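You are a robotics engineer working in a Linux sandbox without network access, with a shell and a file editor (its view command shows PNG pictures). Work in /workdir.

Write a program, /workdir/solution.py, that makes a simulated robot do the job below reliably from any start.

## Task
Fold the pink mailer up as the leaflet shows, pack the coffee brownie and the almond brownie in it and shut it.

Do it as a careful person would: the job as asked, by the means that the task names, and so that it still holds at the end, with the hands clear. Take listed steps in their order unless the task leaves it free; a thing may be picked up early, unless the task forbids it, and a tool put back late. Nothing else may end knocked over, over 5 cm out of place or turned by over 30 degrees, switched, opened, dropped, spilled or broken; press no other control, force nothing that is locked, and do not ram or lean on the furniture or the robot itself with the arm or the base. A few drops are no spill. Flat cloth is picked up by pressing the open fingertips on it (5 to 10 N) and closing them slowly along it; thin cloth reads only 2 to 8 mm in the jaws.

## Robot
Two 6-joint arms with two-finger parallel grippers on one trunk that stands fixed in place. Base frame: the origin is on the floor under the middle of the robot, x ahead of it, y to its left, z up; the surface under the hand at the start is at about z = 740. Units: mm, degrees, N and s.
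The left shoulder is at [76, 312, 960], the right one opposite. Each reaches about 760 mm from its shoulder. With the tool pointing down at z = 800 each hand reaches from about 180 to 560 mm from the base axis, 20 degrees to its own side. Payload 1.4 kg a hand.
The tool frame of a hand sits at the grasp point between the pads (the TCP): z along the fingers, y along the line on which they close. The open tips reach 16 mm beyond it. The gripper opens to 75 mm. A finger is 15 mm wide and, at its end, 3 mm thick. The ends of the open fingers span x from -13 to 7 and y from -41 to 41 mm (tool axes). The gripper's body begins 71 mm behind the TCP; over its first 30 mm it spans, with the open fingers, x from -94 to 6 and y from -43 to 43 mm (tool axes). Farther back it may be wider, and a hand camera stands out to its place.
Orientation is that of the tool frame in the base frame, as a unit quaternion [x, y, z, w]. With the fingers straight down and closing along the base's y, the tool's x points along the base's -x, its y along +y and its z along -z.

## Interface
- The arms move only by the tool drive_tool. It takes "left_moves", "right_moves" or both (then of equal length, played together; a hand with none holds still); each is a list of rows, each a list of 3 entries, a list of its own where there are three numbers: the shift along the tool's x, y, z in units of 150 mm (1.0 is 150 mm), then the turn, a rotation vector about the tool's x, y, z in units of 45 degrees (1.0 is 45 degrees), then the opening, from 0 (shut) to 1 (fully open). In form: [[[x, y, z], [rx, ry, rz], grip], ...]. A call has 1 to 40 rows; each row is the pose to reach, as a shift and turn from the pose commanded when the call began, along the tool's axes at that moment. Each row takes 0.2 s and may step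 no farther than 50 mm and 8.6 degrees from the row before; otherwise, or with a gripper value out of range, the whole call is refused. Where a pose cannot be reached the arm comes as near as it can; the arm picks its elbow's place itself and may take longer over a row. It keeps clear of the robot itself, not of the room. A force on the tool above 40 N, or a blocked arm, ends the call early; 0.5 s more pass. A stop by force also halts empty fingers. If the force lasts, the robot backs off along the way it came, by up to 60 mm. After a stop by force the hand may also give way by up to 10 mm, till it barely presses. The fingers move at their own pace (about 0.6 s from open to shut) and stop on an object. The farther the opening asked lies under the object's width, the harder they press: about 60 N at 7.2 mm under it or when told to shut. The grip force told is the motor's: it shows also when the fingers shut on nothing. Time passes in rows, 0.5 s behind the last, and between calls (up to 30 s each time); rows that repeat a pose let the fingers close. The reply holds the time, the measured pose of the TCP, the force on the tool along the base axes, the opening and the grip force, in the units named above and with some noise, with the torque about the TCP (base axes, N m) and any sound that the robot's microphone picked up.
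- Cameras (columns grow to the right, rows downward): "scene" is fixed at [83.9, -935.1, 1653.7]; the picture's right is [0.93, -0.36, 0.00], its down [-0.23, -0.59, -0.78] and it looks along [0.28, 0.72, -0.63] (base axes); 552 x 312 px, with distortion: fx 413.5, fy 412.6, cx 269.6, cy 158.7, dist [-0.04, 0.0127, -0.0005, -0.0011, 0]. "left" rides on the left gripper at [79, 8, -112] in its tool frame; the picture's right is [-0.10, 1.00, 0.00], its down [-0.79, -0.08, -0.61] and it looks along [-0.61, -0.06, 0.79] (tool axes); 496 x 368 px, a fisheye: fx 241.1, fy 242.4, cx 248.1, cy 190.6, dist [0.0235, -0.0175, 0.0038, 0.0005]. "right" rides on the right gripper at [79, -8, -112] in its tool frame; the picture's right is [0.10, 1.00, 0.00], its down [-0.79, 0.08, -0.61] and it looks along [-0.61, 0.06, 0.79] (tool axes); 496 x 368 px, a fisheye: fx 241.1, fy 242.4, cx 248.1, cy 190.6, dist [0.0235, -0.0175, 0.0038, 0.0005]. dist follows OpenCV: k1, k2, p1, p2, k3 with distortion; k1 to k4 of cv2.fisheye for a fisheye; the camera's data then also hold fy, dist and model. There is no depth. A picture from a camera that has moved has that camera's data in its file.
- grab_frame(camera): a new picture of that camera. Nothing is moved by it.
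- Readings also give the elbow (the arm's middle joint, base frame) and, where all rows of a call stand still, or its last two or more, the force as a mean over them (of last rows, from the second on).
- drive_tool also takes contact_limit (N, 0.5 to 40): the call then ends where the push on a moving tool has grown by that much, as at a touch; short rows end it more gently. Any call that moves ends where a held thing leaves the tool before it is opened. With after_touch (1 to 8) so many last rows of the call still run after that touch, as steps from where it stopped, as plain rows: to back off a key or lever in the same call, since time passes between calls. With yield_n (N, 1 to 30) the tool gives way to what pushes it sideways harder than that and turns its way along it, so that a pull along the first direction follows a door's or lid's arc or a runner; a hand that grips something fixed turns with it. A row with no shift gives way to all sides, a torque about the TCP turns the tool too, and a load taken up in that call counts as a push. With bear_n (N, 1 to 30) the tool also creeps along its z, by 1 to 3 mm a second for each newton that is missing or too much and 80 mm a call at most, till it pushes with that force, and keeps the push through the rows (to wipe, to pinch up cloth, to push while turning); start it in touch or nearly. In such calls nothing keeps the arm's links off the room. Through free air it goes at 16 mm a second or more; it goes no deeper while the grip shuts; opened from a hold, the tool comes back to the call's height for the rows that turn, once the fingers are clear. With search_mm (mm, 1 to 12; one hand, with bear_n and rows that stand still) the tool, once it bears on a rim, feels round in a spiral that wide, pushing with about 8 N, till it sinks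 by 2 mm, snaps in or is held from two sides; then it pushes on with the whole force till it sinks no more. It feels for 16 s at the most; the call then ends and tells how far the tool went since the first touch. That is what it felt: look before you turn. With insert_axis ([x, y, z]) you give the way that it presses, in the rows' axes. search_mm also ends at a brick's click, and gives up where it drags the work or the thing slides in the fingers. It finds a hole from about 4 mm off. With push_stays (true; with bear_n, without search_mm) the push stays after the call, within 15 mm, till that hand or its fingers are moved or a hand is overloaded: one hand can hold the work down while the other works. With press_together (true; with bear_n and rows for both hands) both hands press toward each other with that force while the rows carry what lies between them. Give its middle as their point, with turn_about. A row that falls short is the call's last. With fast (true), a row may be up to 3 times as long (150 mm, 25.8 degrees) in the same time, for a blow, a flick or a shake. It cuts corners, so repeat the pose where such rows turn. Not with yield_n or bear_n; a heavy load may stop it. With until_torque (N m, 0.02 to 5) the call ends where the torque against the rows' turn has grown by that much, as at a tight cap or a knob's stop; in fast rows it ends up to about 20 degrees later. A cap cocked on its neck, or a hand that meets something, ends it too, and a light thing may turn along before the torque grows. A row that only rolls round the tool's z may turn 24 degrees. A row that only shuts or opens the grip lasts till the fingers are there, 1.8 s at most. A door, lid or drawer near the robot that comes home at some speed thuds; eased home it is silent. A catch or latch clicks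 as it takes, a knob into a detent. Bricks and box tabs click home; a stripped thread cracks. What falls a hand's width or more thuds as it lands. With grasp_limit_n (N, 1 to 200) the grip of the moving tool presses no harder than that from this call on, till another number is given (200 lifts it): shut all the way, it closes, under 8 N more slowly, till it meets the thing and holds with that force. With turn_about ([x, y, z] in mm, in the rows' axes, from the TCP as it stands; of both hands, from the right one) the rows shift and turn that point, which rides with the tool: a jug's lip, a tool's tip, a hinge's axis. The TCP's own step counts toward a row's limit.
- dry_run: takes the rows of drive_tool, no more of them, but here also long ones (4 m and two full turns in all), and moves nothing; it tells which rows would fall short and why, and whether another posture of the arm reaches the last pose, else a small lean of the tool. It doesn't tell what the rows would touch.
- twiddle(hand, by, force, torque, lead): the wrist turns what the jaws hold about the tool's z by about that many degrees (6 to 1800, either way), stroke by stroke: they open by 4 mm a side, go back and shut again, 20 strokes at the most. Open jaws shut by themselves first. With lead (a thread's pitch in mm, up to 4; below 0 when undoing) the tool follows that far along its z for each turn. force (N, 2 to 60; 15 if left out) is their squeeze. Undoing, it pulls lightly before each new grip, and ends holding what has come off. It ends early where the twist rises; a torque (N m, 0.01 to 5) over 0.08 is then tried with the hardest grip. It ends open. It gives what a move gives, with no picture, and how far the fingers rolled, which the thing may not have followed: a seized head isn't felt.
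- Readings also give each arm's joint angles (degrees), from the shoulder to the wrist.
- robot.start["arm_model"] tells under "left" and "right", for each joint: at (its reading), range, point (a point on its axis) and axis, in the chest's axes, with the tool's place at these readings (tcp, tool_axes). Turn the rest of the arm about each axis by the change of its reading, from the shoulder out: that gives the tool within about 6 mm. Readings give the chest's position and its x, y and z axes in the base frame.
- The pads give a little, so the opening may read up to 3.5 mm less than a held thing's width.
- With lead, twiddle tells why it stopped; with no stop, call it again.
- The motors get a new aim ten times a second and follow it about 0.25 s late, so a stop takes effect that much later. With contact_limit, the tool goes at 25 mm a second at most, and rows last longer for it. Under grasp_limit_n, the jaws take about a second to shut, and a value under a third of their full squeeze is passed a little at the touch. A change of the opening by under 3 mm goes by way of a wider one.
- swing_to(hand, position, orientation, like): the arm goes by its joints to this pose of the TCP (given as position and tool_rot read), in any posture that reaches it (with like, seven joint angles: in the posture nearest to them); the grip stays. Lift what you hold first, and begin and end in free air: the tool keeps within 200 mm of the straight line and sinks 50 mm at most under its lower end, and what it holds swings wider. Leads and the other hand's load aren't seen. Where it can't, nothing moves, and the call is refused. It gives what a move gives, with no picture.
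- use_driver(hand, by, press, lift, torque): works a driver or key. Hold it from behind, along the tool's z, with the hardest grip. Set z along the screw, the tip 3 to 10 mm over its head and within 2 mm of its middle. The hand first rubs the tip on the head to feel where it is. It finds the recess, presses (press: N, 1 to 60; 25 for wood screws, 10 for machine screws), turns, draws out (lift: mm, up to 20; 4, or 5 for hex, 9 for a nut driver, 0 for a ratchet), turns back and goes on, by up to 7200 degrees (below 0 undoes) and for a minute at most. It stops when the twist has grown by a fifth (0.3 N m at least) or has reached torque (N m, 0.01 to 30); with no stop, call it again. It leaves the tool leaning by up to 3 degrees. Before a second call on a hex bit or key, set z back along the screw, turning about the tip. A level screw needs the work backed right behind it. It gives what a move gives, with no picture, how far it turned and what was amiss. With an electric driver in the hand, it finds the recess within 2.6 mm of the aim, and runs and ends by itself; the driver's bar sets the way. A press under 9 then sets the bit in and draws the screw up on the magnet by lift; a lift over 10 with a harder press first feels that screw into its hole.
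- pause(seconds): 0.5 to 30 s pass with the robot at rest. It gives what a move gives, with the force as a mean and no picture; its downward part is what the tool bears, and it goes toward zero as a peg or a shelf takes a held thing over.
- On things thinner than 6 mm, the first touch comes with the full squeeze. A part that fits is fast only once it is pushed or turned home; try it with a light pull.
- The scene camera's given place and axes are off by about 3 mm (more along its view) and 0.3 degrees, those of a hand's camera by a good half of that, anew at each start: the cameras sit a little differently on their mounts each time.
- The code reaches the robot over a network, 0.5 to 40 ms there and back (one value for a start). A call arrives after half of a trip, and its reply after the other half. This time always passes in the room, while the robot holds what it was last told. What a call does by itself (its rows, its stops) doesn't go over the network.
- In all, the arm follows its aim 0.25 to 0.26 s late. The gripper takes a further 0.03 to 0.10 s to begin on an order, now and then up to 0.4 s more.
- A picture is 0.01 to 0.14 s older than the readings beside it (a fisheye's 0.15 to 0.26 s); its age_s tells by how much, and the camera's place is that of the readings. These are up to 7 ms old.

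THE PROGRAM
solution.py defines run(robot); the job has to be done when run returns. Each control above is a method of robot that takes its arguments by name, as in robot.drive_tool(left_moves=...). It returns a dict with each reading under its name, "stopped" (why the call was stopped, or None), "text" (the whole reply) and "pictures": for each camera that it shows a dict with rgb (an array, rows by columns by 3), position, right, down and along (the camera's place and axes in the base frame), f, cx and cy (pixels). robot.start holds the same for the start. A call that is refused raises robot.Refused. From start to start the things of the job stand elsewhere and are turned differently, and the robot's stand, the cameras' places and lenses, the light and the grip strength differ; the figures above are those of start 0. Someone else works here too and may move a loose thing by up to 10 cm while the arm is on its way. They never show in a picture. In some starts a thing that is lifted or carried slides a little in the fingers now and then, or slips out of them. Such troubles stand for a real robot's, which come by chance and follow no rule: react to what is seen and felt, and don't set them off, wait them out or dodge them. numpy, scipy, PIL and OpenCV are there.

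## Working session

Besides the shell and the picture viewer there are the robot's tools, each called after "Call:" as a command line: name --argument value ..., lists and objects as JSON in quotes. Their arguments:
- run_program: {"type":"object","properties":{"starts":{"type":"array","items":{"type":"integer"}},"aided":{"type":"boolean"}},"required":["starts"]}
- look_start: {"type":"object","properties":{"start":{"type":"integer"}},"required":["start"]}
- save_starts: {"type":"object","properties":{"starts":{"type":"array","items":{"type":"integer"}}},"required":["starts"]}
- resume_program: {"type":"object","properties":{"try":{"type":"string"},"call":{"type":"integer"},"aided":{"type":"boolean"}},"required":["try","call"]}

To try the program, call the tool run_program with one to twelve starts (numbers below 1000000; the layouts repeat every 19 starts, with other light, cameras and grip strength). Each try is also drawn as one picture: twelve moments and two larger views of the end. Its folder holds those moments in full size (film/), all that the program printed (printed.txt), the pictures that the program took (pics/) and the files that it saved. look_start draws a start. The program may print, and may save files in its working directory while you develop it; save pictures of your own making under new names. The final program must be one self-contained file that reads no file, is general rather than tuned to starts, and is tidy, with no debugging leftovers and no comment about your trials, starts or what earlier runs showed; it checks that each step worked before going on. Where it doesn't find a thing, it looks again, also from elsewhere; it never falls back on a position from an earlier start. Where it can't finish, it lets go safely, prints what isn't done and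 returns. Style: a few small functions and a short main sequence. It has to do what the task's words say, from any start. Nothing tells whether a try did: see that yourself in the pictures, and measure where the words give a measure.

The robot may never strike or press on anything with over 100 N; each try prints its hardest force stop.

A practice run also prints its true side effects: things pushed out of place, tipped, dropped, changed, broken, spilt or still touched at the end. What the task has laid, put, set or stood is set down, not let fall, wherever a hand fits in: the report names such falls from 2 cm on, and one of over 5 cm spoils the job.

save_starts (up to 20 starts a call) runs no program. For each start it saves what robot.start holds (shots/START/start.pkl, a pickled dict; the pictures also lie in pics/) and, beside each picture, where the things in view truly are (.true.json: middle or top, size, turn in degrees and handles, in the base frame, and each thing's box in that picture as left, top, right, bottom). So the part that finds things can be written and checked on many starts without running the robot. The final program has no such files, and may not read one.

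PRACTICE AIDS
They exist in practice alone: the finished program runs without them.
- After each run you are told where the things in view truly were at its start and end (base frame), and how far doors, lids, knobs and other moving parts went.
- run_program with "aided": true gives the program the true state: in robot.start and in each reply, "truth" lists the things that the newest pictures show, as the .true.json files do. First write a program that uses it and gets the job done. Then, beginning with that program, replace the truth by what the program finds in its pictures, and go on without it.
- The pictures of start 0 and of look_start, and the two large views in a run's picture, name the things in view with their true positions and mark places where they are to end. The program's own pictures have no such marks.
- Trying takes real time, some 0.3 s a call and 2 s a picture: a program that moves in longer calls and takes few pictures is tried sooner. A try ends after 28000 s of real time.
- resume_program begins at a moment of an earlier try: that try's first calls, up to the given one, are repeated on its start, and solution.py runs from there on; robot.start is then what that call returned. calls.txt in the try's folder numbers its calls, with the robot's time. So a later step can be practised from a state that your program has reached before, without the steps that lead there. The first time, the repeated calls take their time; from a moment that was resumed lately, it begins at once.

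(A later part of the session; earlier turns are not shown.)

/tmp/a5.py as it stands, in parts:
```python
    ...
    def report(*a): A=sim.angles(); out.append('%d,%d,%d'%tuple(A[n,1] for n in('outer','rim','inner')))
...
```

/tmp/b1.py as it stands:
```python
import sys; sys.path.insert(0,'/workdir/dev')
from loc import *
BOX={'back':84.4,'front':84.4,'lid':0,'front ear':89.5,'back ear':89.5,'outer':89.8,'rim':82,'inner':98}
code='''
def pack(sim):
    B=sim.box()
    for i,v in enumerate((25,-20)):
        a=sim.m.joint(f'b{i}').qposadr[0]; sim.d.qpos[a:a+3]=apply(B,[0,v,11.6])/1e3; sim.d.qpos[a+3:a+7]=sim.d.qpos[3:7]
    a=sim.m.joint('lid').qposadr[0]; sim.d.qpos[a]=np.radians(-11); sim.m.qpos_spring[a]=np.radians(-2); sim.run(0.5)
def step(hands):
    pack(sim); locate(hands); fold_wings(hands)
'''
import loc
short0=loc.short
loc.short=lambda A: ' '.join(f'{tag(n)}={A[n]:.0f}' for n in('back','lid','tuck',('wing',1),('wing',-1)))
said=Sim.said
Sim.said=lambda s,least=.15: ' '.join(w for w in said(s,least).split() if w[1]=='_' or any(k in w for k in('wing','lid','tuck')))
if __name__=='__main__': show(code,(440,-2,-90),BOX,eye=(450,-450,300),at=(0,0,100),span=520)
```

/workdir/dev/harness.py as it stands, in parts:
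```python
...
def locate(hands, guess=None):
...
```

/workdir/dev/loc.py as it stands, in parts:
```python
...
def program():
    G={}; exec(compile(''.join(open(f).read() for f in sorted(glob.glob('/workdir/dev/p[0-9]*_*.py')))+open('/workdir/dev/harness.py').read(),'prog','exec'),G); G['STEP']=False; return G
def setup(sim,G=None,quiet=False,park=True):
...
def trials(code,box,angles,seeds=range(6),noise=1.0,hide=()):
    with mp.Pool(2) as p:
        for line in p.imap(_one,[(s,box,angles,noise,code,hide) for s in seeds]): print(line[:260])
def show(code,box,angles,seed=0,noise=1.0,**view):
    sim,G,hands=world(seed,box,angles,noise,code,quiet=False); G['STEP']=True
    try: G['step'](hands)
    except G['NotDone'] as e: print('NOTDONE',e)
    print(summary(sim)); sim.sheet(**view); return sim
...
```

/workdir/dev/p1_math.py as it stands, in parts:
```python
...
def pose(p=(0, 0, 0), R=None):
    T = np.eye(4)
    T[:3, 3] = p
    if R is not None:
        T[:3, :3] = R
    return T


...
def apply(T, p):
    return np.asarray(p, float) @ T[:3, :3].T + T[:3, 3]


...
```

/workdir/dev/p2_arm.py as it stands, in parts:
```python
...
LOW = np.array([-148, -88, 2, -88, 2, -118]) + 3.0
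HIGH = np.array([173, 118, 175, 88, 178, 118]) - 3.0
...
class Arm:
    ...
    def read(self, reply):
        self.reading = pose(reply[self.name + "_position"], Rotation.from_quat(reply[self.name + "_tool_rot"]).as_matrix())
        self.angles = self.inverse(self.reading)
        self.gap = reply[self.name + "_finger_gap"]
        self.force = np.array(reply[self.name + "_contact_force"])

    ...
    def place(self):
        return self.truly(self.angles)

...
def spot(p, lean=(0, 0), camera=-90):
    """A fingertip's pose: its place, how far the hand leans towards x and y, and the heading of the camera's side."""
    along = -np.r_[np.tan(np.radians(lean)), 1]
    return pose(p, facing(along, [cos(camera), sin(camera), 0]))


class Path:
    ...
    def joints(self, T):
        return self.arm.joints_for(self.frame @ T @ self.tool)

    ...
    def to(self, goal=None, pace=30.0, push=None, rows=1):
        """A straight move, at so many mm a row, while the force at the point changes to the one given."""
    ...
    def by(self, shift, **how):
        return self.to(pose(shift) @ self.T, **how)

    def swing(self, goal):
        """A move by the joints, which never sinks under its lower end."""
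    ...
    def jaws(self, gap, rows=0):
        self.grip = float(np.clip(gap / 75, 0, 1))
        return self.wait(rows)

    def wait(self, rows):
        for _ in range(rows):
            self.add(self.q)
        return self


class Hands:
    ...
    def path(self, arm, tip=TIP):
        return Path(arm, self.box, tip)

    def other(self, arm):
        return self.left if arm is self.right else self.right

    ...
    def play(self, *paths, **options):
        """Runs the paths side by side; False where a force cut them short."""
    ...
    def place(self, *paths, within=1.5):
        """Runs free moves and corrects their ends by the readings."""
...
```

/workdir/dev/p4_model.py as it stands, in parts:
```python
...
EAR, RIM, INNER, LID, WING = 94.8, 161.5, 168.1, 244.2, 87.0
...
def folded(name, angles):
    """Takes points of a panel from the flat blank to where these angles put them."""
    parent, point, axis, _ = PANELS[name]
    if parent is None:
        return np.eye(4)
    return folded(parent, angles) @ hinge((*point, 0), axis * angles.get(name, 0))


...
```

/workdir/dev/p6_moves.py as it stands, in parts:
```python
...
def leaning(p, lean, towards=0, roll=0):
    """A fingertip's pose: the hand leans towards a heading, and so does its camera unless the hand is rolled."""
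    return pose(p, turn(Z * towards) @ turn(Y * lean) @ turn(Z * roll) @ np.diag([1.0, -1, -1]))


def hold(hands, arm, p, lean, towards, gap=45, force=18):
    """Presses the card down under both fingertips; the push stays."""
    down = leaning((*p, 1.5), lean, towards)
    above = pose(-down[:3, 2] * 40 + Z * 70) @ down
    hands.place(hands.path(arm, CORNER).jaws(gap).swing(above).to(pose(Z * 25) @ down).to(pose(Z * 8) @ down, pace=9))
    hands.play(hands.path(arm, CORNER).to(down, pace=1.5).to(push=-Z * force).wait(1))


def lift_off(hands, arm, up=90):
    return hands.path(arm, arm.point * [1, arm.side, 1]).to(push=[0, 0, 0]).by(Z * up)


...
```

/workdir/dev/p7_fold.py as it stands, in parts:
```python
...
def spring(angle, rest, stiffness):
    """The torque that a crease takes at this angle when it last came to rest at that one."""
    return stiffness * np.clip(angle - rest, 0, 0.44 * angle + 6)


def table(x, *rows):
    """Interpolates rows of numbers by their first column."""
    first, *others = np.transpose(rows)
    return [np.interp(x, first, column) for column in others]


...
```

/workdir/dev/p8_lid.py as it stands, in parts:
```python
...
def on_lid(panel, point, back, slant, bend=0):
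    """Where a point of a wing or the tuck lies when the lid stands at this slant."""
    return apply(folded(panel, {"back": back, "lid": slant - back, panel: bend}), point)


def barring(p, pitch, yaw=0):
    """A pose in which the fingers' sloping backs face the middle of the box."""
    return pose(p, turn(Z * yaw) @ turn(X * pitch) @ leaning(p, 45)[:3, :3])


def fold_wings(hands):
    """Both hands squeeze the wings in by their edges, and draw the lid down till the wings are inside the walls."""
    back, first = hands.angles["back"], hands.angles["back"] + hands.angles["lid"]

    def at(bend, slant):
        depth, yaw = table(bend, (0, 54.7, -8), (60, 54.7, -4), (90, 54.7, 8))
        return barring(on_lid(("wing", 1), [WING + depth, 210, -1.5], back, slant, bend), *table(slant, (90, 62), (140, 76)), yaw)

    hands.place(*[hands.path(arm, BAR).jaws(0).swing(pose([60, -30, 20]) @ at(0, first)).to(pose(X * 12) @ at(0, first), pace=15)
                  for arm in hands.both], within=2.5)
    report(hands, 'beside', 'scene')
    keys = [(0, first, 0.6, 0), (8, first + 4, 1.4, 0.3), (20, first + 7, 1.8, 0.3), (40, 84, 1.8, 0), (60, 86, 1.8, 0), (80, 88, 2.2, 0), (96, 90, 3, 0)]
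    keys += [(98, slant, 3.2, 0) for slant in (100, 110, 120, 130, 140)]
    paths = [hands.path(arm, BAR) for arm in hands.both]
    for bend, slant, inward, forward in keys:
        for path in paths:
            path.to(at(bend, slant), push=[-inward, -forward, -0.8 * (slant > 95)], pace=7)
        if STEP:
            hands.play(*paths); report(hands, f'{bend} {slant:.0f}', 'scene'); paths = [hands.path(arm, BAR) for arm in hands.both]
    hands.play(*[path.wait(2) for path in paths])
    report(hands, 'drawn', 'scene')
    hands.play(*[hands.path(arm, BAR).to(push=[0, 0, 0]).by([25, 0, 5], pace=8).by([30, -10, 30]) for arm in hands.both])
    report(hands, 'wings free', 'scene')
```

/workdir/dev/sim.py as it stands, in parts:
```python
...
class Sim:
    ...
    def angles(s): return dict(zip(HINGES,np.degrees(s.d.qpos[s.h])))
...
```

```bash
cd /workdir; time python3 /tmp/b1.py | cut -c1-260
```

```text
beside: back=85 lid=-8 tuck=-0 Rwing=0 Lwing=0 || 
0 74: back=85 lid=-7 tuck=-0 Rwing=0 Lwing=0 || 
8 78: back=85 lid=-1 tuck=-0 Rwing=1 Lwing=1 || r_finger+0>Rwing:0.7@142,76,143 l_finger-0>Lwing:1.3@-142,76,143
20 81: back=85 lid=8 tuck=-0 Rwing=1 Lwing=1 || r_finger+0>Rwing:1.7@142,63,143 l_finger-0>Lwing:1.7@-142,63,143
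40 84: back=85 lid=11 tuck=-0 Rwing=12 Lwing=13 || r_finger+0>Rwing:3.2@141,48,141 l_finger-0>Lwing:3.2@-141,47,141
60 86: back=85 lid=1 tuck=-0 Rwing=53 Lwing=54 || r_finger+0>Rwing:2.0@121,29,145 l_finger-0>Lwing:1.9@-121,28,145
80 88: back=85 lid=0 tuck=-1 Rwing=74 Lwing=75 || r_finger+0>Rwing:2.9@99,37,141 l_finger-0>Lwing:2.9@-98,37,140
96 90: back=85 lid=1 tuck=-1 Rwing=98 Lwing=99 || r_finger-0>Rwing:3.5@83,37,145 l_finger+0>Lwing:3.5@-83,36,144
98 100: back=85 lid=14 tuck=-1 Rwing=108 Lwing=108 || r_finger-0>Rwing:3.4@77,20,136 l_finger+0>Lwing:3.4@-77,19,135
98 110: back=85 lid=25 tuck=-1 Rwing=107 Lwing=109 || r_finger-0>Rwing:2.5@77,5,120 l_finger+0>Lwing:2.6@-76,5,119
98 120: back=85 lid=37 tuck=-1 Rwing=106 Lwing=108 | l off[ 1 -2 -3] g-1 | r off[-1 -2 -2] g-1 || r_finger-0>Rwing:2.4@78,-6,103 l_finger+0>Lwing:2.3@-76,-6,102
98 130: back=86 lid=59 tuck=-1 Rwing=101 Lwing=104 | l off[ 4  9 24] g-2 | r off[-4  9 26] g-2 || r_finger-0>Rwing:3.0@80,-16,72 l_finger+0>Lwing:2.9@-78,-17,72 r_finger+0>Rrim:4.3@93,-12,66 l_finger-0>Lrim:3.5@-92,-14,66
98 140: back=86 lid=57 tuck=-1 Rwing=105 Lwing=108 | l off[15 30 74] g-2 | r off[-13  32  76] g-2 || r_finger-0>Rwing:2.9@77,-16,71 l_finger+0>Lwing:2.1@-74,-17,71 r_finger+0>Rrim:11.6@93,-13,66 l_finger-0>Lrim:11.4@-91,-16,66
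drawn: back=86 lid=57 tuck=-1 Rwing=105 Lwing=108 | l off[15 30 74] g-2 | r off[-13  32  76] g-2 || r_finger-0>Rwing:2.7@77,-16,71 l_finger+0>Lwing:2.5@-74,-17,71 r_finger+0>Rrim:11.4@93,-13,66 l_finger-0>Lrim:11.2@-91,-16,66
  #20 STOPPED stopped: the force on the tool passed its limit at 40 N
wings free: back=86 lid=52 tuck=-1 Rwing=89 Lwing=88 | l off[0 0 0] g-1 | r off[0 0 0] g-1 || Rinner>Rwing:1.8@89,19,52 Linner>Lwing:1.7@-90,-13,61
back=86 lid=52 tuck=-1 Rwing=89 Lwing=88 | moved -1,4,-0 LOCKLOCK STOP t23 limit0 trunk22 | l_finger>Lwing:4 r_finger>Rwing:4 r_finger>Rrim:29 l_finger>Lrim:34
real	0m23.723s
user	0m23.826s
sys	0m0.076s
```

View /workdir/v/m.png

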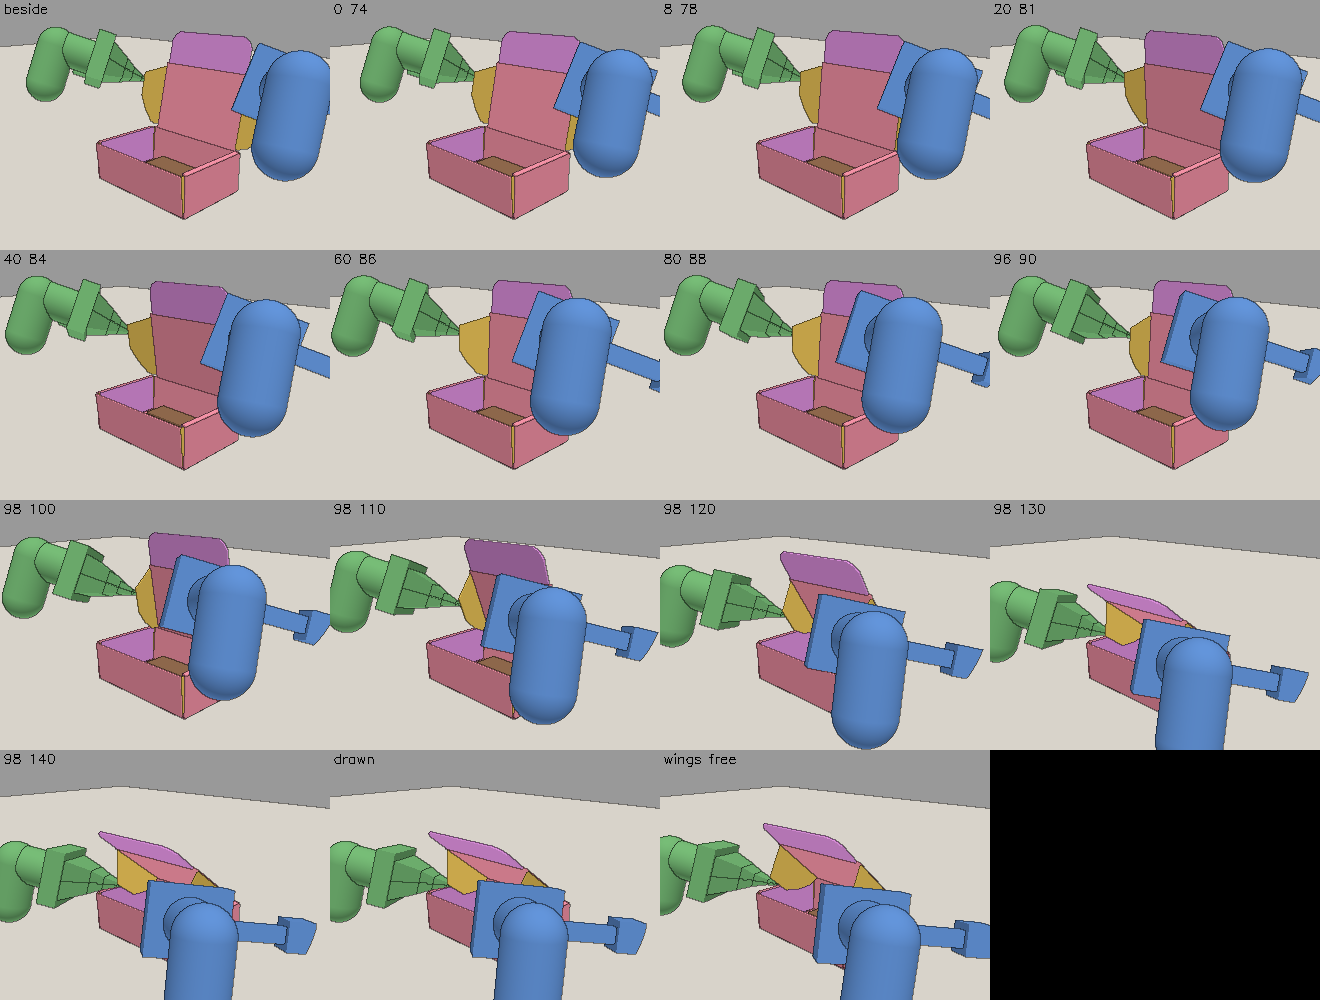

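```bash
cd /workdir; cat > /tmp/c1.py <<'E'
import sys; sys.path.insert(0,'/workdir/dev')
from loc import *
G=program(); sim=Sim((440,-2,-90),{}); G,hands=setup(sim,G,True,False)
globals().update({k:G[k] for k in 'barring on_lid table BAR WING'.split()})
print(LOW,HIGH)
for slant in (74,90,110,120,130,140,150):
  for pitch in (45,55,62,70,76):
    T=barring(on_lid(('wing',1),[WING+54.7,210,-1.5],85,slant,98 if slant>80 else 0),pitch,8)
    p=hands.path(hands.right,BAR); print(slant,pitch,T[:3,3].round(),p.joints(T).round())
E
python3 /tmp/c1.py
```

```text
[-145.  -85.    5.  -85.    5. -115.] [170. 115. 172.  85. 175. 115.]
74 45 [142.  92. 145.] [  6.  28. 114.  -6.  44. -92.]
74 55 [142.  92. 145.] [  6.  29. 122. -24.  43. -92.]
74 62 [142.  92. 145.] [  6.  31. 126. -38.  43. -91.]
74 70 [142.  92. 145.] [  6.  34. 130. -53.  43. -91.]
74 76 [142.  92. 145.] [  6.  38. 131. -65.  43. -91.]
90 45 [ 81.  13. 148.] [ 18.  17. 133. -21.  53. -81.]
90 55 [ 81.  13. 148.] [ 19.  19. 140. -38.  54. -83.]
90 62 [ 81.  13. 148.] [ 19.  22. 144. -51.  55. -84.]
90 70 [ 81.  13. 148.] [ 19.  27. 147. -67.  56. -85.]
90 76 [ 81.  13. 148.] [ 19.  32. 148. -78.  56. -87.]
110 45 [ 81. -13. 125.] [ 20.  17. 141. -30.  54. -80.]
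110 55 [ 81. -13. 125.] [ 20.  21. 147. -48.  55. -82.]
110 62 [ 81. -13. 125.] [ 21.  25. 150. -62.  56. -83.]
110 70 [ 81. -13. 125.] [ 21.  33. 152. -78.  57. -85.]
110 76 [ 81. -13. 125.] [ 21.  39. 152. -90.  58. -86.]
120 45 [ 81. -23. 110.] [ 20.  19. 144. -35.  54. -79.]
120 55 [ 81. -23. 110.] [ 21.  24. 149. -54.  56. -81.]
120 62 [ 81. -23. 110.] [ 21.  29. 152. -68.  57. -83.]
120 70 [ 81. -23. 110.] [ 22.  37. 153. -84.  58. -85.]
120 76 [ 81. -23. 110.] [ 22.  44. 153. -96.  59. -86.]
130 45 [ 81. -30.  93.] [ 21.  23. 146. -40.  55. -79.]
130 55 [ 81. -30.  93.] [ 21.  28. 151. -60.  56. -81.]
130 62 [ 81. -30.  93.] [ 22.  34. 153. -74.  57. -82.]
130 70 [ 81. -30.  93.] [ 22.  43. 154. -90.  59. -84.]
130 76 [ 81. -30.  93.] [  22.   49.  153. -101.   59.  -86.]
140 45 [ 81. -33.  76.] [ 21.  27. 147. -46.  55. -79.]
140 55 [ 81. -33.  76.] [ 22.  33. 151. -66.  57. -81.]
140 62 [ 81. -33.  76.] [ 22.  40. 153. -80.  58. -82.]
140 70 [ 81. -33.  76.] [ 23.  49. 153. -95.  59. -84.]
140 76 [ 81. -33.  76.] [  23.   55.  152. -106.   59.  -86.]
150 45 [ 81. -34.  58.] [ 21.  32. 147. -51.  55. -79.]
150 55 [ 81. -34.  58.] [ 22.  39. 151. -71.  57. -81.]
150 62 [ 81. -34.  58.] [ 22.  46. 152. -84.  58. -82.]
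150 70 [ 81. -34.  58.] [ 23.  54. 151. -99.  59. -84.]
150 76 [ 81. -34.  58.] [  23.   61.  150. -109.   59.  -86.]
```

```bash
cd /workdir; python3 - <<'E'
import re
s=open('dev/p6_moves.py').read()
s=s.replace("def hold(hands, arm, p, lean, towards, gap=45, force=18):","def hold(hands, arm, p, lean, towards, gap=45, force=18, level=1.5):").replace("down = leaning((*p, 1.5), lean, towards)","down = leaning((*p, level), lean, towards)")
open('dev/p6_moves.py','w').write(s)
s=open('dev/p8_lid.py').read()
s=s.replace("*table(slant, (90, 62), (140, 76)), yaw)","*table(slant, (90, 60), (140, 52)), yaw)")
s=s.replace("keys += [(98, slant, 3.2, 0) for slant in (100, 110, 120, 130, 140)]","keys += [(96, slant, 2.8, 0) for slant in (100, 110, 120, 130, 138)]")
s+='''

def tuck_in(hands, arm):
    """One hand holds the box by its rim; a fingertip of the other folds the tuck and draws it down behind the front wall."""
    back, first = hands.angles["back"], hands.angles["back"] + hands.angles["lid"]

    def add(path, bend, slant, down=0):
        panel = folded("tuck", {"back": back, "lid": slant - back, "tuck": bend})
        lean, = table(bend, (0, 10), (100, 45))
        force = panel[:3, 2] * spring(bend, 0, 3.9) / 43 + panel[:3, 1] * down
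        return path.to(spot(apply(panel, [0, LID + 43, -2.5]), (15, -lean), 0), push=force, pace=7)

    hold(hands, hands.other(arm), (94, 20), 60, 0, 56, 15, 64.5)
    report(hands, 'held', 'scene')
    start = add(hands.path(arm), -14, first - 3).T
    hands.place(hands.path(arm).jaws(0).swing(pose([40, 10, 50]) @ start).to(start, pace=12), within=2.5)
    path = hands.path(arm)
    keys = [(bend, first + (146 - first) * max(bend, 0) / 100, -0.4) for bend in range(0, 101, 10)] + [(104, 150, 1), (100, 155, 2), (94, 160, 2.2)]
    for key in keys:
        add(path, *key)
        if STEP and key[0] % 20 != 10:
            hands.play(path); report(hands, f'{key[0]} {key[1]:.0f}', 'scene'); path = hands.path(arm)
    hands.play(path.wait(2))
    report(hands, 'tucked', 'scene')
    hands.play(hands.path(arm).to(push=[0, 0, 0]).by([0, -25, 12], pace=8).by([0, 0, 70]))
    report(hands, 'tuck free', 'scene')


def press_lid(hands, arm):
    back, first = hands.angles["back"], hands.angles["back"] + hands.angles["lid"]

    def at(slant):
        return leaning(on_lid("lid", [0, LID - 14, -1.5], back, slant, slant - back), 20, -20, -90)

    hands.place(hands.path(arm).jaws(0).swing(pose([20, 0, 40]) @ at(first)).to(pose(Z * 12) @ at(first), pace=12), within=3)
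    path = hands.path(arm)
    for slant in np.linspace(first, 180, 6):
        path.to(at(slant), push=-Z * 2.5, pace=6)
    hands.play(path.wait(1))
    report(hands, 'level', 'scene')
    hands.play(hands.path(arm).to(push=-Z * 8).wait(3))
    report(hands, 'pressed', 'scene')
    hands.play(lift_off(hands, arm, 60))
    report(hands, 'lid free', 'scene')
'''
open('dev/p8_lid.py','w').write(s)
s=open('/tmp/b1.py').read()
s=s.replace("fold_wings(hands)","global STEP; STEP=False; fold_wings(hands); STEP=True; locate(hands); tuck_in(hands, hands.right); locate(hands); press_lid(hands, hands.right)").replace("pack(sim); locate(hands); global STEP;","global STEP; pack(sim); locate(hands);").replace("eye=(450,-450,300),at=(0,0,100),span=520","eye=(500,-150,200),at=(0,0,90),span=420,cols=5")
open('/tmp/b1.py','w').write(s)
E
time python3 /tmp/b1.py | cut -c1-260
```

```text
beside: back=85 lid=-8 tuck=-0 Rwing=0 Lwing=0 || 
drawn: back=85 lid=60 tuck=-1 Rwing=102 Lwing=102 | l off[-1  2  3] g-1 | r off[1 2 4] g-1 || r_finger-0>Rwing:3.3@81,-14,73 l_finger+0>Lwing:3.3@-80,-15,73 r_finger+0>Rrim:1.0@93,-12,66 l_finger-0>Lrim:1.1@-92,-13,66
wings free: back=85 lid=57 tuck=-1 Rwing=90 Lwing=88 | l off[-1  1  1] g-1 | r off[-1  0  1] g-1 || Rinner>Rwing:1.8@88,21,48 Linner>Lwing:1.5@-90,-17,58
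held: back=86 lid=53 tuck=-3 Rwing=88 Lwing=88 | l off[0 0 1] g56 | r off[-1 -1  1] g-1 || Rinner>Rwing:1.3@90,-9,56 Linner>Lwing:1.3@-90,-14,60 l_finger+0>Lrim:8.4@-96,49,65 l_finger-0>Lrim:6.7@-96,-10,65
0 142: back=86 lid=53 tuck=7 Rwing=88 Lwing=88 | l off[0 0 1] g56 || r_finger+0>tuck:0.8@3,-59,166 Rinner>Rwing:1.3@90,-9,56 Linner>Lwing:1.7@-90,-14,60 l_finger+0>Lrim:7.1@-96,49,65 l_finger-0>Lrim:8.0@-96,-10,65
20 143: back=87 lid=56 tuck=19 Rwing=88 Lwing=88 | l off[0 0 1] g56 || r_finger+0>tuck:1.5@3,-72,149 Rinner>Rwing:1.8@90,-19,57 Linner>Lwing:1.8@-90,-19,57 l_finger+0>Lrim:7.8@-96,49,65 l_finger-0>Lrim:8.1@-96,-10,65
40 144: back=87 lid=61 tuck=29 Rwing=88 Lwing=88 | l off[0 0 1] g56 || r_finger+0>tuck:2.1@3,-79,130 Rinner>Rwing:1.4@90,-25,54 Linner>Lwing:1.6@-90,-25,55 l_finger+0>Lrim:8.3@-96,49,65 l_finger-0>Lrim:7.5@-96,-10,65
60 145: back=87 lid=62 tuck=50 Rwing=88 Lwing=88 | l off[0 0 1] g56 || r_finger+0>tuck:3.0@3,-79,111 Rinner>Rwing:1.3@90,-27,54 Linner>Lwing:1.4@-90,-27,54 l_finger+0>Lrim:9.8@-96,49,65 l_finger-0>Lrim:6.6@-96,-10,65
80 145: back=87 lid=63 tuck=74 Rwing=88 Lwing=88 | l off[0 0 1] g56 | r off[ 2 -5 -4] g-1 || r_finger-0>tuck:3.8@3,-67,99 Rinner>Rwing:1.6@90,-27,54 Linner>Lwing:1.5@-90,-27,54 l_finger+0>Lrim:10.8@-96,49,65 l_finger-0>Lrim:4.9@-96,-10,65
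100 146: back=86 lid=63 tuck=87 Rwing=88 Lwing=88 | l off[1 0 0] g56 | r off[13  3  1] g-1 || r_finger-0>tuck:3.1@2,-59,93 Rinner>Rwing:1.3@90,-25,54 Linner>Lwing:1.3@-90,-25,53 l_finger+0>Lrim:14.8@-96,51,65
104 150: back=86 lid=65 tuck=92 Rwing=88 Lwing=88 | l off[1 0 0] g56 | r off[13  4  4] g-1 || r_finger-0>tuck:4.4@2,-57,88 Rinner>Rwing:1.5@90,-25,51 Linner>Lwing:1.6@-90,-25,51 l_finger+0>Lrim:14.7@-96,51,65
100 155: back=86 lid=69 tuck=92 Rwing=88 Lwing=88 | l off[1 1 0] g56 | r off[12  6  5] g-1 || front>tuck:3.1@0,-65,63 r_finger-0>tuck:4.2@2,-59,79 Rinner>Rwing:1.8@90,-25,46 Linner>Lwing:1.8@-90,-25,46 l_finger+0>Lrim:14.9@-96,51,65
94 160: back=86 lid=69 tuck=91 Rwing=88 Lwing=88 | l off[1 1 0] g56 | r off[11  4  3] g-1 || front>tuck:1.9@-0,-65,63 r_finger-0>tuck:3.4@-0,-65,67 Rinner>Rwing:1.3@90,-24,46 Linner>Lwing:1.9@-90,-21,44 l_finger+0>Lrim:14.7@-96,49,65
tucked: back=86 lid=69 tuck=91 Rwing=88 Lwing=88 | l off[1 1 0] g56 | r off[10  3  0] g-1 || front>tuck:2.3@0,-65,63 r_finger-0>tuck:2.4@-2,-67,64 Rinner>Rwing:1.3@90,-24,46 Linner>Lwing:1.2@-90,-24,46 l_finger+0>Lrim:15.6@-96,49,65
tuck free: back=86 lid=63 tuck=44 Rwing=88 Lwing=88 | l off[2 1 0] g56 || Rinner>Rwing:1.7@90,-25,54 Linner>Lwing:1.2@-90,-38,62 l_finger+0>Lrim:14.3@-96,49,65
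level: back=90 lid=86 tuck=34 Rwing=88 Lwing=88 | l off[2 2 0] g56 | r off[ 2 -5  7] g-1 || front>tuck:3.4@0,-68,63 r_finger-0>lid:6.4@3,-49,71 Rinner>Rwing:1.4@90,-16,13 Linner>Lwing:1.3@-90,-16,13 l_finger+0>Lrim:15.6@-96,48,65
pressed: back=90 lid=87 tuck=23 Rwing=88 Lwing=88 | l off[2 2 0] g56 | r off[ 2 -5  5] g-1 || front>tuck:6.8@0,-68,63 r_finger-0>lid:10.5@3,-49,69 Rinner>Rwing:1.7@90,-15,11 Linner>Lwing:1.6@-90,-15,11 l_finger+0>Lrim:15.9@-96,48,65
lid free: back=90 lid=87 tuck=29 Rwing=88 Lwing=88 | l off[2 2 0] g56 || Rinner>Rwing:1.8@90,-16,12 Linner>Lwing:1.6@-90,-16,12 l_finger+0>Lrim:15.8@-96,48,65
back=90 lid=87 tuck=29 Rwing=88 Lwing=88 | moved 9,15,6 LOCKLOCK  t56  | r_finger>Rwing:6 l_finger>Lwing:4 r_finger>Rrim:6 l_finger>Lrim:17 r_finger>tuck:8 r_finger>lid:11
real	0m50.842s
user	0m50.669s
sys	0m0.118s
```

View /workdir/v/m.png

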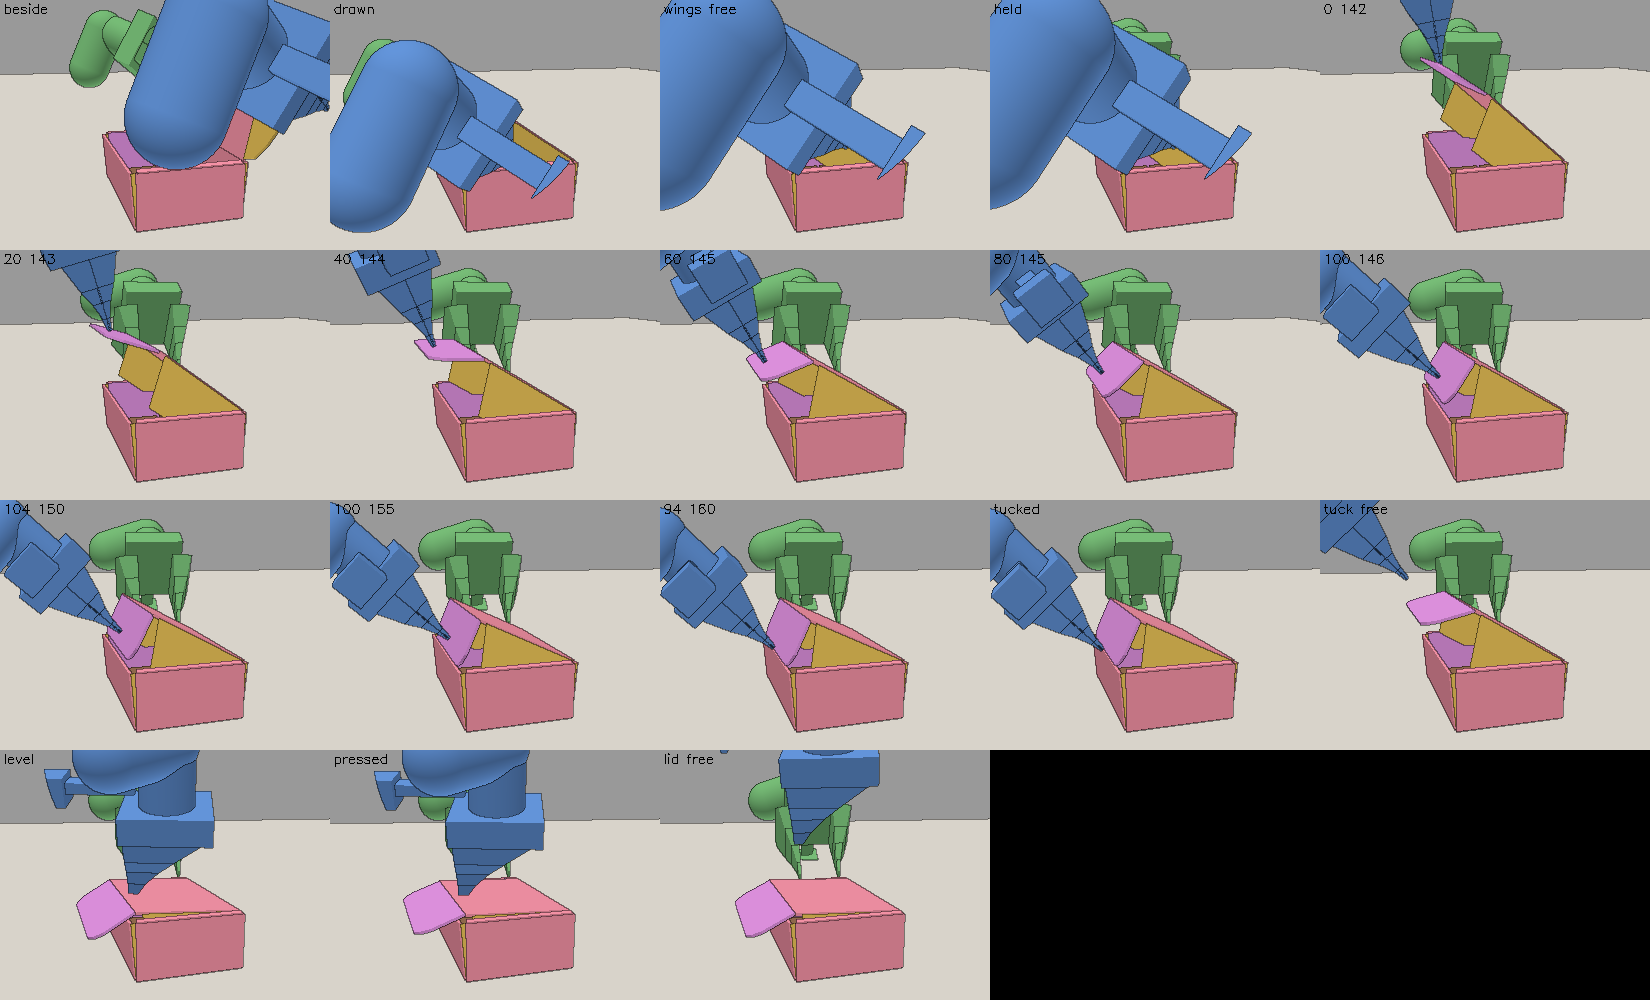

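```bash
cd /workdir; python3 - <<'E'
s=open('dev/p8_lid.py').read()
s=s.replace("for slant in (100, 110, 120, 130, 138)]","for slant in (100, 110, 120, 128, 134)]")
s=s.replace("(94, 20), 60, 0, 56, 15, 64.5)","(94, -14), 60, 0, 62, 20, 64.5)").replace("[0, LID + 43, -2.5]","[-20, LID + 43, -2.5]")
s=s.replace("keys = [(bend, first + (146 - first) * max(bend, 0) / 100, -0.4) for bend in range(0, 101, 10)] + [(104, 150, 1), (100, 155, 2), (94, 160, 2.2)]","keys = [(bend, first + (144 - first) * bend / 110, -0.6) for bend in range(0, 111, 10)] + [(114, 149, 1), (110, 155, 2), (102, 160, 2.2), (94, 163, 2.2)]")
open('dev/p8_lid.py','w').write(s)
E
cat > /tmp/b2.py <<'E'
import sys; sys.path.insert(0,'/tmp')
from b1 import *
code=code.replace('STEP=True;','').replace("locate(hands); tuck_in(hands, hands.right); locate(hands);","locate(hands); a=hands.angles; sim.note='w%.0f,%.0f l%.0f '%(a['wing',1],a['wing',-1],a['lid']); tuck_in(hands, hands.right); locate(hands); sim.note+='t%.0f l%.0f | '%(hands.angles['tuck'],hands.angles['lid']);")
trials(code,(440,-2,-90),BOX,range(6))
E
python3 /tmp/b1.py | cut -c1-200 | sed 's/[RL]inner>[RL]wing[^ ]*//g'; time python3 /tmp/b2.py
```

```text
beside: back=85 lid=-8 tuck=-0 Rwing=0 Lwing=0 || 
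drawn: back=85 lid=58 tuck=-1 Rwing=101 Lwing=102 | l off[-1  0 -1] g-1 | r off[ 1  0 -1] g-1 || r_finger-0>Rwing:2.5@81,-14,76 l_finger+0>Lwing:2.5@-80,-15,76
wings free: back=85 lid=53 tuck=-1 Rwing=90 Lwing=88 | l off[-1  1  1] g-1 | r off[-1  0  1] g-1 ||  
held: back=86 lid=48 tuck=-3 Rwing=88 Lwing=88 | r off[-1 -1  1] g-1 ||   l_finger+0>Lrim:8.6@-96,19,65 l_finger-0>Lrim:11.2@-95,-46,65
0 139: back=86 lid=48 tuck=11 Rwing=88 Lwing=88 || r_finger+0>tuck:1.1@-16,-50,175   l_finger+0>Lrim:9.3@-96,19,65 l_finger-0>Lrim:11.8@-95,-46,65
20 140: back=87 lid=53 tuck=17 Rwing=88 Lwing=88 || r_finger+0>tuck:1.4@-17,-67,157   l_finger+0>Lrim:9.4@-96,19,65 l_finger-0>Lrim:11.6@-95,-46,65
40 141: back=87 lid=56 tuck=32 Rwing=88 Lwing=88 || r_finger+0>tuck:2.4@-17,-74,139   l_finger+0>Lrim:10.4@-96,19,65 l_finger-0>Lrim:10.9@-95,-46,6
60 142: back=87 lid=56 tuck=54 Rwing=88 Lwing=88 || r_finger+0>tuck:3.2@-17,-73,122   l_finger+0>Lrim:10.5@-96,19,65 l_finger-0>Lrim:10.7@-95,-46,6
80 143: back=87 lid=57 tuck=78 Rwing=88 Lwing=88 || r_finger-0>tuck:4.2@-17,-61,109   l_finger+0>Lrim:10.4@-96,19,65 l_finger-0>Lrim:10.7@-95,-46,6
100 144: back=86 lid=58 tuck=100 Rwing=88 Lwing=88 | r off[1 1 2] g-1 || r_finger-0>tuck:5.0@-17,-48,100   l_finger+0>Lrim:9.7@-96,19,65 l_finger-0
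114 149: back=86 lid=59 tuck=120 Rwing=88 Lwing=88 | r off[ 1  5 10] g-1 || r_finger-0>tuck:5.1@-17,-37,93   l_finger+0>Lrim:8.7@-96,19,65 l_finger
102 160: back=86 lid=66 tuck=110 Rwing=88 Lwing=88 | r off[1 4 3] g-1 || r_finger-0>tuck:2.5@-17,-48,66   l_finger+0>Lrim:10.9@-96,19,65 l_finger-0
94 163: back=86 lid=67 tuck=102 Rwing=88 Lwing=88 | r off[1 4 2] g-2 || r_finger+0>front:2.8@-15,-65,63 r_finger-0>tuck:1.7@-16,-56,63   l_finger+0
tucked: back=86 lid=67 tuck=102 Rwing=88 Lwing=88 | r off[1 4 2] g-2 || r_finger+0>front:2.4@-15,-65,63 r_finger-0>tuck:1.7@-16,-56,63   l_finger+0
tuck free: back=86 lid=55 tuck=56 Rwing=88 Lwing=88 ||   l_finger+0>Lrim:9.9@-96,19,65 l_finger-0>Lrim:11.5@-95,-46,65
level: back=90 lid=85 tuck=46 Rwing=88 Lwing=88 | r off[ 2 -1 10] g-1 || front>tuck:3.7@0,-68,63 r_finger-0>lid:6.9@3,-45,73   l_finger+0>Lrim:9.3@
pressed: back=90 lid=86 tuck=35 Rwing=88 Lwing=88 | r off[ 2 -2  7] g-2 || front>tuck:6.9@0,-68,63 r_finger-0>lid:11.3@3,-46,71   l_finger+0>Lrim:9
lid free: back=90 lid=83 tuck=45 Rwing=88 Lwing=88 ||   l_finger+0>Lrim:9.4@-96,19,65 l_finger-0>Lrim:12.4@-95,-46,65
back=90 lid=83 tuck=45 Rwing=88 Lwing=88 | moved 2,1,-1 LOCKLOCK  t56  | r_finger>Rwing:6 l_finger>Lwing:4 l_finger>Lrim:13 r_finger>tuck:5 r_finger>front:5 r_finger>lid:11
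0: w90,88 l53 t55 l55 | back=90 lid=85 tuck=44 Rwing=88 Lwing=88 | moved 2,1,-1 LOCKLOCK  t52  | r_finger>Rwing:6 l_finger>Lwing:4 l_finger>Lrim:13 r_finger>tuck:8 r_finger>front:9 r_finger>lid:11
1: w87,87 l44 t64 l55 | back=90 lid=85 tuck=44 Rwing=88 Lwing=88 | moved 1,-14,-0 LOCKLOCK  t52  | r_finger>Rwing:10 l_finger>Lwing:11 r_finger>Rrim:2 l_finger>Lrim:19 r_finger>tuck:6 r_finger>front:3 r_finger>lid:13
2: w90,90 l50 t-10 l25 | back=86 lid=-12 tuck=27 Rwing=52 Lwing=65 | moved 1,2,1 LOCKLOCK  t55  | r_finger>Rwing:4 l_finger>Lwing:4 l_finger>Lrim:32 r_finger>tuck:10 l_body>tuck:15 r_finger>front:6 r_body>tuck:8
3: w90,87 l46 t-4 l34 | back=85 lid=10 tuck=-13 Rwing=51 Lwing=52 | moved 5,0,0 LOCKLOCK  t57  | l_finger>Lwing:4 r_finger>Rwing:3 r_finger>Rrim:5 l_finger>Lrim:31 r_finger>tuck:14 l_body>tuck:22 l_finger>table:7 r_finger>front:4 r_body>tuck:10
4: w86,89 l53 t8 l86 | back=90 lid=88 tuck=6 Rwing=88 Lwing=88 | moved 1,0,0 LOCKLOCK  t49  | r_finger>Rwing:7 l_finger>Lwing:7 l_finger>Lrim:16 r_finger>tuck:4 r_finger>lid:24
5: w87,88 l55 t54 l57 | back=90 lid=86 tuck=40 Rwing=88 Lwing=88 | moved -0,1,-1 LOCKLOCK  t51  | r_finger>Rwing:4 l_finger>Lwing:5 l_finger>Lrim:13 r_finger>tuck:7 r_finger>front:4 r_finger>lid:11
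real	2m24.516s
user	4m36.640s
sys	0m0.128s
```

```bash
cd /workdir; python3 - <<'E'
s=open('dev/p8_lid.py').read()
s=s[:s.index("def tuck_in")]+'''TUCK = ((0, 0, 75, 0), (20, 1, 75, 0), (40, 2, 75, 4), (60, 3, 75, 10), (80, 4, 70, 16), (95, 5, 62, 20), (110, 6, 52, 20))


def tuck_in(hands, arm):
    """The near finger folds the tuck and steers it behind the front wall, while the far one brings the lid down."""
    back, first = hands.angles["back"], hands.angles["back"] + hands.angles["lid"]

    def jaws_at(near, gap, tilt):
        return spot(near, (15, -tilt), 0) @ pose(-Y * gap / 2)

    def fold(path, bend, slant, gap, tilt, down=0):
        panel = folded("tuck", {"back": back, "lid": slant - back, "tuck": bend})
        force = panel[:3, 2] * spring(bend, 0, 3.9) / 43
        force = force + down * (np.array([0, 1.2, -3]) - force)
        return path.jaws(gap).to(jaws_at(apply(panel, [-10, LID + 43, -2]), gap, tilt), push=force, pace=7)

    def step(tag):
        nonlocal path
        if STEP:
            hands.play(path); report(hands, tag, 'scene'); path = hands.path(arm)

    if HOLD:
        hold(hands, hands.other(arm), (94, -14), 60, 0, 62, 20, 64.5)
        report(hands, 'held', 'scene')
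    start = fold(hands.path(arm), -14, first - 3, 75, 0).T
    hands.place(hands.path(arm).jaws(75).swing(pose([40, 10, 50]) @ start).to(start, pace=12), within=2.5)
    path = hands.path(arm)
    for bend, more, gap, tilt in TUCK:
        fold(path, bend, first + (145 - first) * more / 6, gap, tilt, float(np.clip((bend - 80) / 40, 0, 1)))
        step(f'{bend}')
    for bend, slant, gap, tilt in ((110, 150, 49, 20), (108, 155, 49, 20), (104, 159, 49, 18)):
        fold(path, bend, slant, gap, tilt, 1)
        step(f'{bend} {slant}')
    for slant, gap, tilt in ((163, 62, 8), (168, 68, 0), (174, 68, -6), (180, 68, -10)):
        far = on_lid("lid", [-10, LID - 36, -1.5], back, slant, slant - back)
        path.jaws(gap).to(spot(far, (15, -tilt), 0) @ pose(Y * gap / 2), push=-Z * 3.5, pace=7)
        step(f'{slant}')
    hands.play(path.to(push=-Z * 7).wait(2))
    report(hands, 'pressed', 'scene')
    hands.play(lift_off(hands, arm, 60))
    report(hands, 'lid free', 'scene')
'''
s=s.replace(".by([25, 0, 5], pace=8).by([30, -10, 30])",".by([25, 0, 5], pace=8).by([90, -10, 30])")
open('dev/p8_lid.py','w').write(s)
E
cat > /tmp/b3.py <<'E'
import sys; sys.path.insert(0,'/tmp')
from b1 import *
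BOX={**BOX,'lid':52,'wing':88}
code=code[:code.index('def step')].replace("a=sim.m.joint('lid').qposadr[0]; sim.d.qpos[a]=np.radians(-11); sim.m.qpos_spring[a]=np.radians(-2);","sim.m.qpos_spring[sim.m.joint('lid').qposadr[0]]=np.radians(18)\n    for w in 'RL': sim.m.qpos_spring[sim.m.joint(w+'wing').qposadr[0]]=np.radians(43)\n   ")+'''
HOLD=%s
def step(hands):
    pack(sim); locate(hands); tuck_in(hands, hands.right)
'''%sys.argv[1]
if len(sys.argv)>2: trials(code,(440,-2,-90),BOX,range(6))
else: show(code,(440,-2,-90),BOX,eye=(500,-150,200),at=(0,0,90),span=420,cols=5)
E
python3 /tmp/b3.py 1 | cut -c1-260 | sed 's/[RL]inner>[RL]wing[^ ]*//g; s/Rwing=88 Lwing=88//'
```

```text
held: back=85 lid=46 tuck=0  ||   l_finger+0>Lwing:0.8@-89,18,76 l_finger+0>Lrim:8.4@-95,19,66 l_finger-0>Lrim:11.8@-95,-46,66
0: back=85 lid=45 tuck=14  || r_finger+0>tuck:1.3@-7,-45,179   l_finger+0>Lrim:8.0@-96,19,66 l_finger-0>Lrim:13.3@-95,-46,66
20: back=85 lid=53 tuck=19 Rwing=90 Lwing=89 || r_finger+0>tuck:1.5@-7,-61,161   l_finger+0>Lrim:7.6@-96,19,66 l_finger-0>Lrim:13.6@-95,-46,66
40: back=85 lid=60 tuck=22 Rwing=91 Lwing=91 || r_finger+0>tuck:1.8@-7,-73,141   l_finger+0>Lrim:7.3@-96,19,66 l_finger-0>Lrim:13.6@-95,-46,66
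60: back=85 lid=64 tuck=35 Rwing=91 Lwing=91 || r_finger+0>tuck:2.6@-7,-79,121   l_finger+0>Lrim:7.9@-96,19,66 l_finger-0>Lrim:12.6@-95,-46,66
80: back=85 lid=66 tuck=58 Rwing=90 Lwing=92 || r_finger+0>tuck:3.8@-6,-71,104   l_finger+0>Lrim:9.7@-96,19,66 l_finger-0>Lrim:11.1@-95,-46,66
95: back=85 lid=68 tuck=73 Rwing=88 Lwing=92 | r off[  1 -11  -6] g62 || r_finger+0>tuck:4.5@-6,-65,93   l_finger+0>Lrim:9.0@-96,19,66 l_finger-0>Lrim:11.0@-95,-46,66
110: back=85 lid=69 tuck=85 Rwing=88 Lwing=92 | r off[  1 -15  -5] g52 || r_finger-0>lid:2.1@-7,-10,101 r_finger+0>tuck:3.8@-6,-60,86   l_finger+0>Lrim:7.0@-96,19,66 l_finger-0>Lrim:13.0@-95,-46,66
110 150: back=85 lid=69 tuck=88 Rwing=88 Lwing=92 | r off[  1 -11   5] g49 || front>tuck:9.8@0,-66,63 r_finger-0>lid:2.1@-7,-11,101 r_finger+0>tuck:10.2@-6,-58,86   l_finger+0>Lrim:7.0@-96,19,66 l_finger-0>Lr
108 155: back=85 lid=69 tuck=89 Rwing=88 Lwing=92 | r off[ 1 -9 15] g49 || front>tuck:12.9@0,-66,63 r_finger-0>lid:2.8@-7,-11,101 r_finger+0>tuck:12.9@-6,-58,85   l_finger+0>Lrim:6.9@-96,19,66 l_finger-0>Lrim
104 159: back=85 lid=69 tuck=89 Rwing=88 Lwing=92 | r off[ 1 -5 23] g49 || front>tuck:7.4@0,-65,63 r_finger-0>lid:7.8@-7,-11,101 r_finger+0>tuck:6.9@-6,-57,85   l_finger+0>Lrim:9.6@-96,19,66 l_finger-0>Lrim:1
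163: back=86 lid=82 tuck=48 Rwing=87 Lwing=95 | r off[ 0 -1 -5] g62 || r_finger-0>lid:1.1@-7,-14,83 r_finger+0>tuck:0.2@-7,-75,74   l_finger+0>Lrim:7.0@-96,19,66 l_finger-0>Lrim:13.8@-95,-46,66
168: back=86 lid=82 tuck=45 Rwing=88 Lwing=95 | r off[1 2 1] g68 || r_finger-0>lid:3.6@-7,-12,82   l_finger+0>Lrim:6.5@-96,19,66 l_finger-0>Lrim:14.1@-95,-46,66
174: back=86 lid=87 tuck=45 Rwing=87 Lwing=96 | r off[1 2 2] g68 || r_finger-0>lid:3.2@-7,-14,74  l_finger+0>Lrim:6.5@-96,19,66 l_finger-0>Lrim:14.6@-95,-46,66
180: back=86 lid=89 tuck=37 Rwing=88 Lwing=96 | r off[0 2 8] g68 || front>tuck:1.3@-0,-68,63 r_finger-0>lid:5.8@-7,-12,71   l_finger+0>Lrim:6.4@-96,19,66 l_finger-0>Lrim:14.6@-95,-46,66
pressed: back=86 lid=90 tuck=31 Rwing=88 Lwing=96 | r off[1 2 6] g68 || front>tuck:2.5@0,-68,63 r_finger-0>lid:8.6@-7,-12,70   l_finger+0>Lrim:6.2@-96,19,66 l_finger-0>Lrim:14.8@-95,-46,66
lid free: back=86 lid=82 tuck=31 Rwing=87 Lwing=94 ||   l_finger+0>Lrim:8.1@-96,19,65 l_finger-0>Lrim:14.0@-95,-46,66
back=86 lid=82 tuck=31 Rwing=87 Lwing=94 | moved 1,0,-0 LOCKLOCK  t35 limit-7 | l_finger>Lrim:15 r_finger>tuck:14 r_finger>lid:9
```

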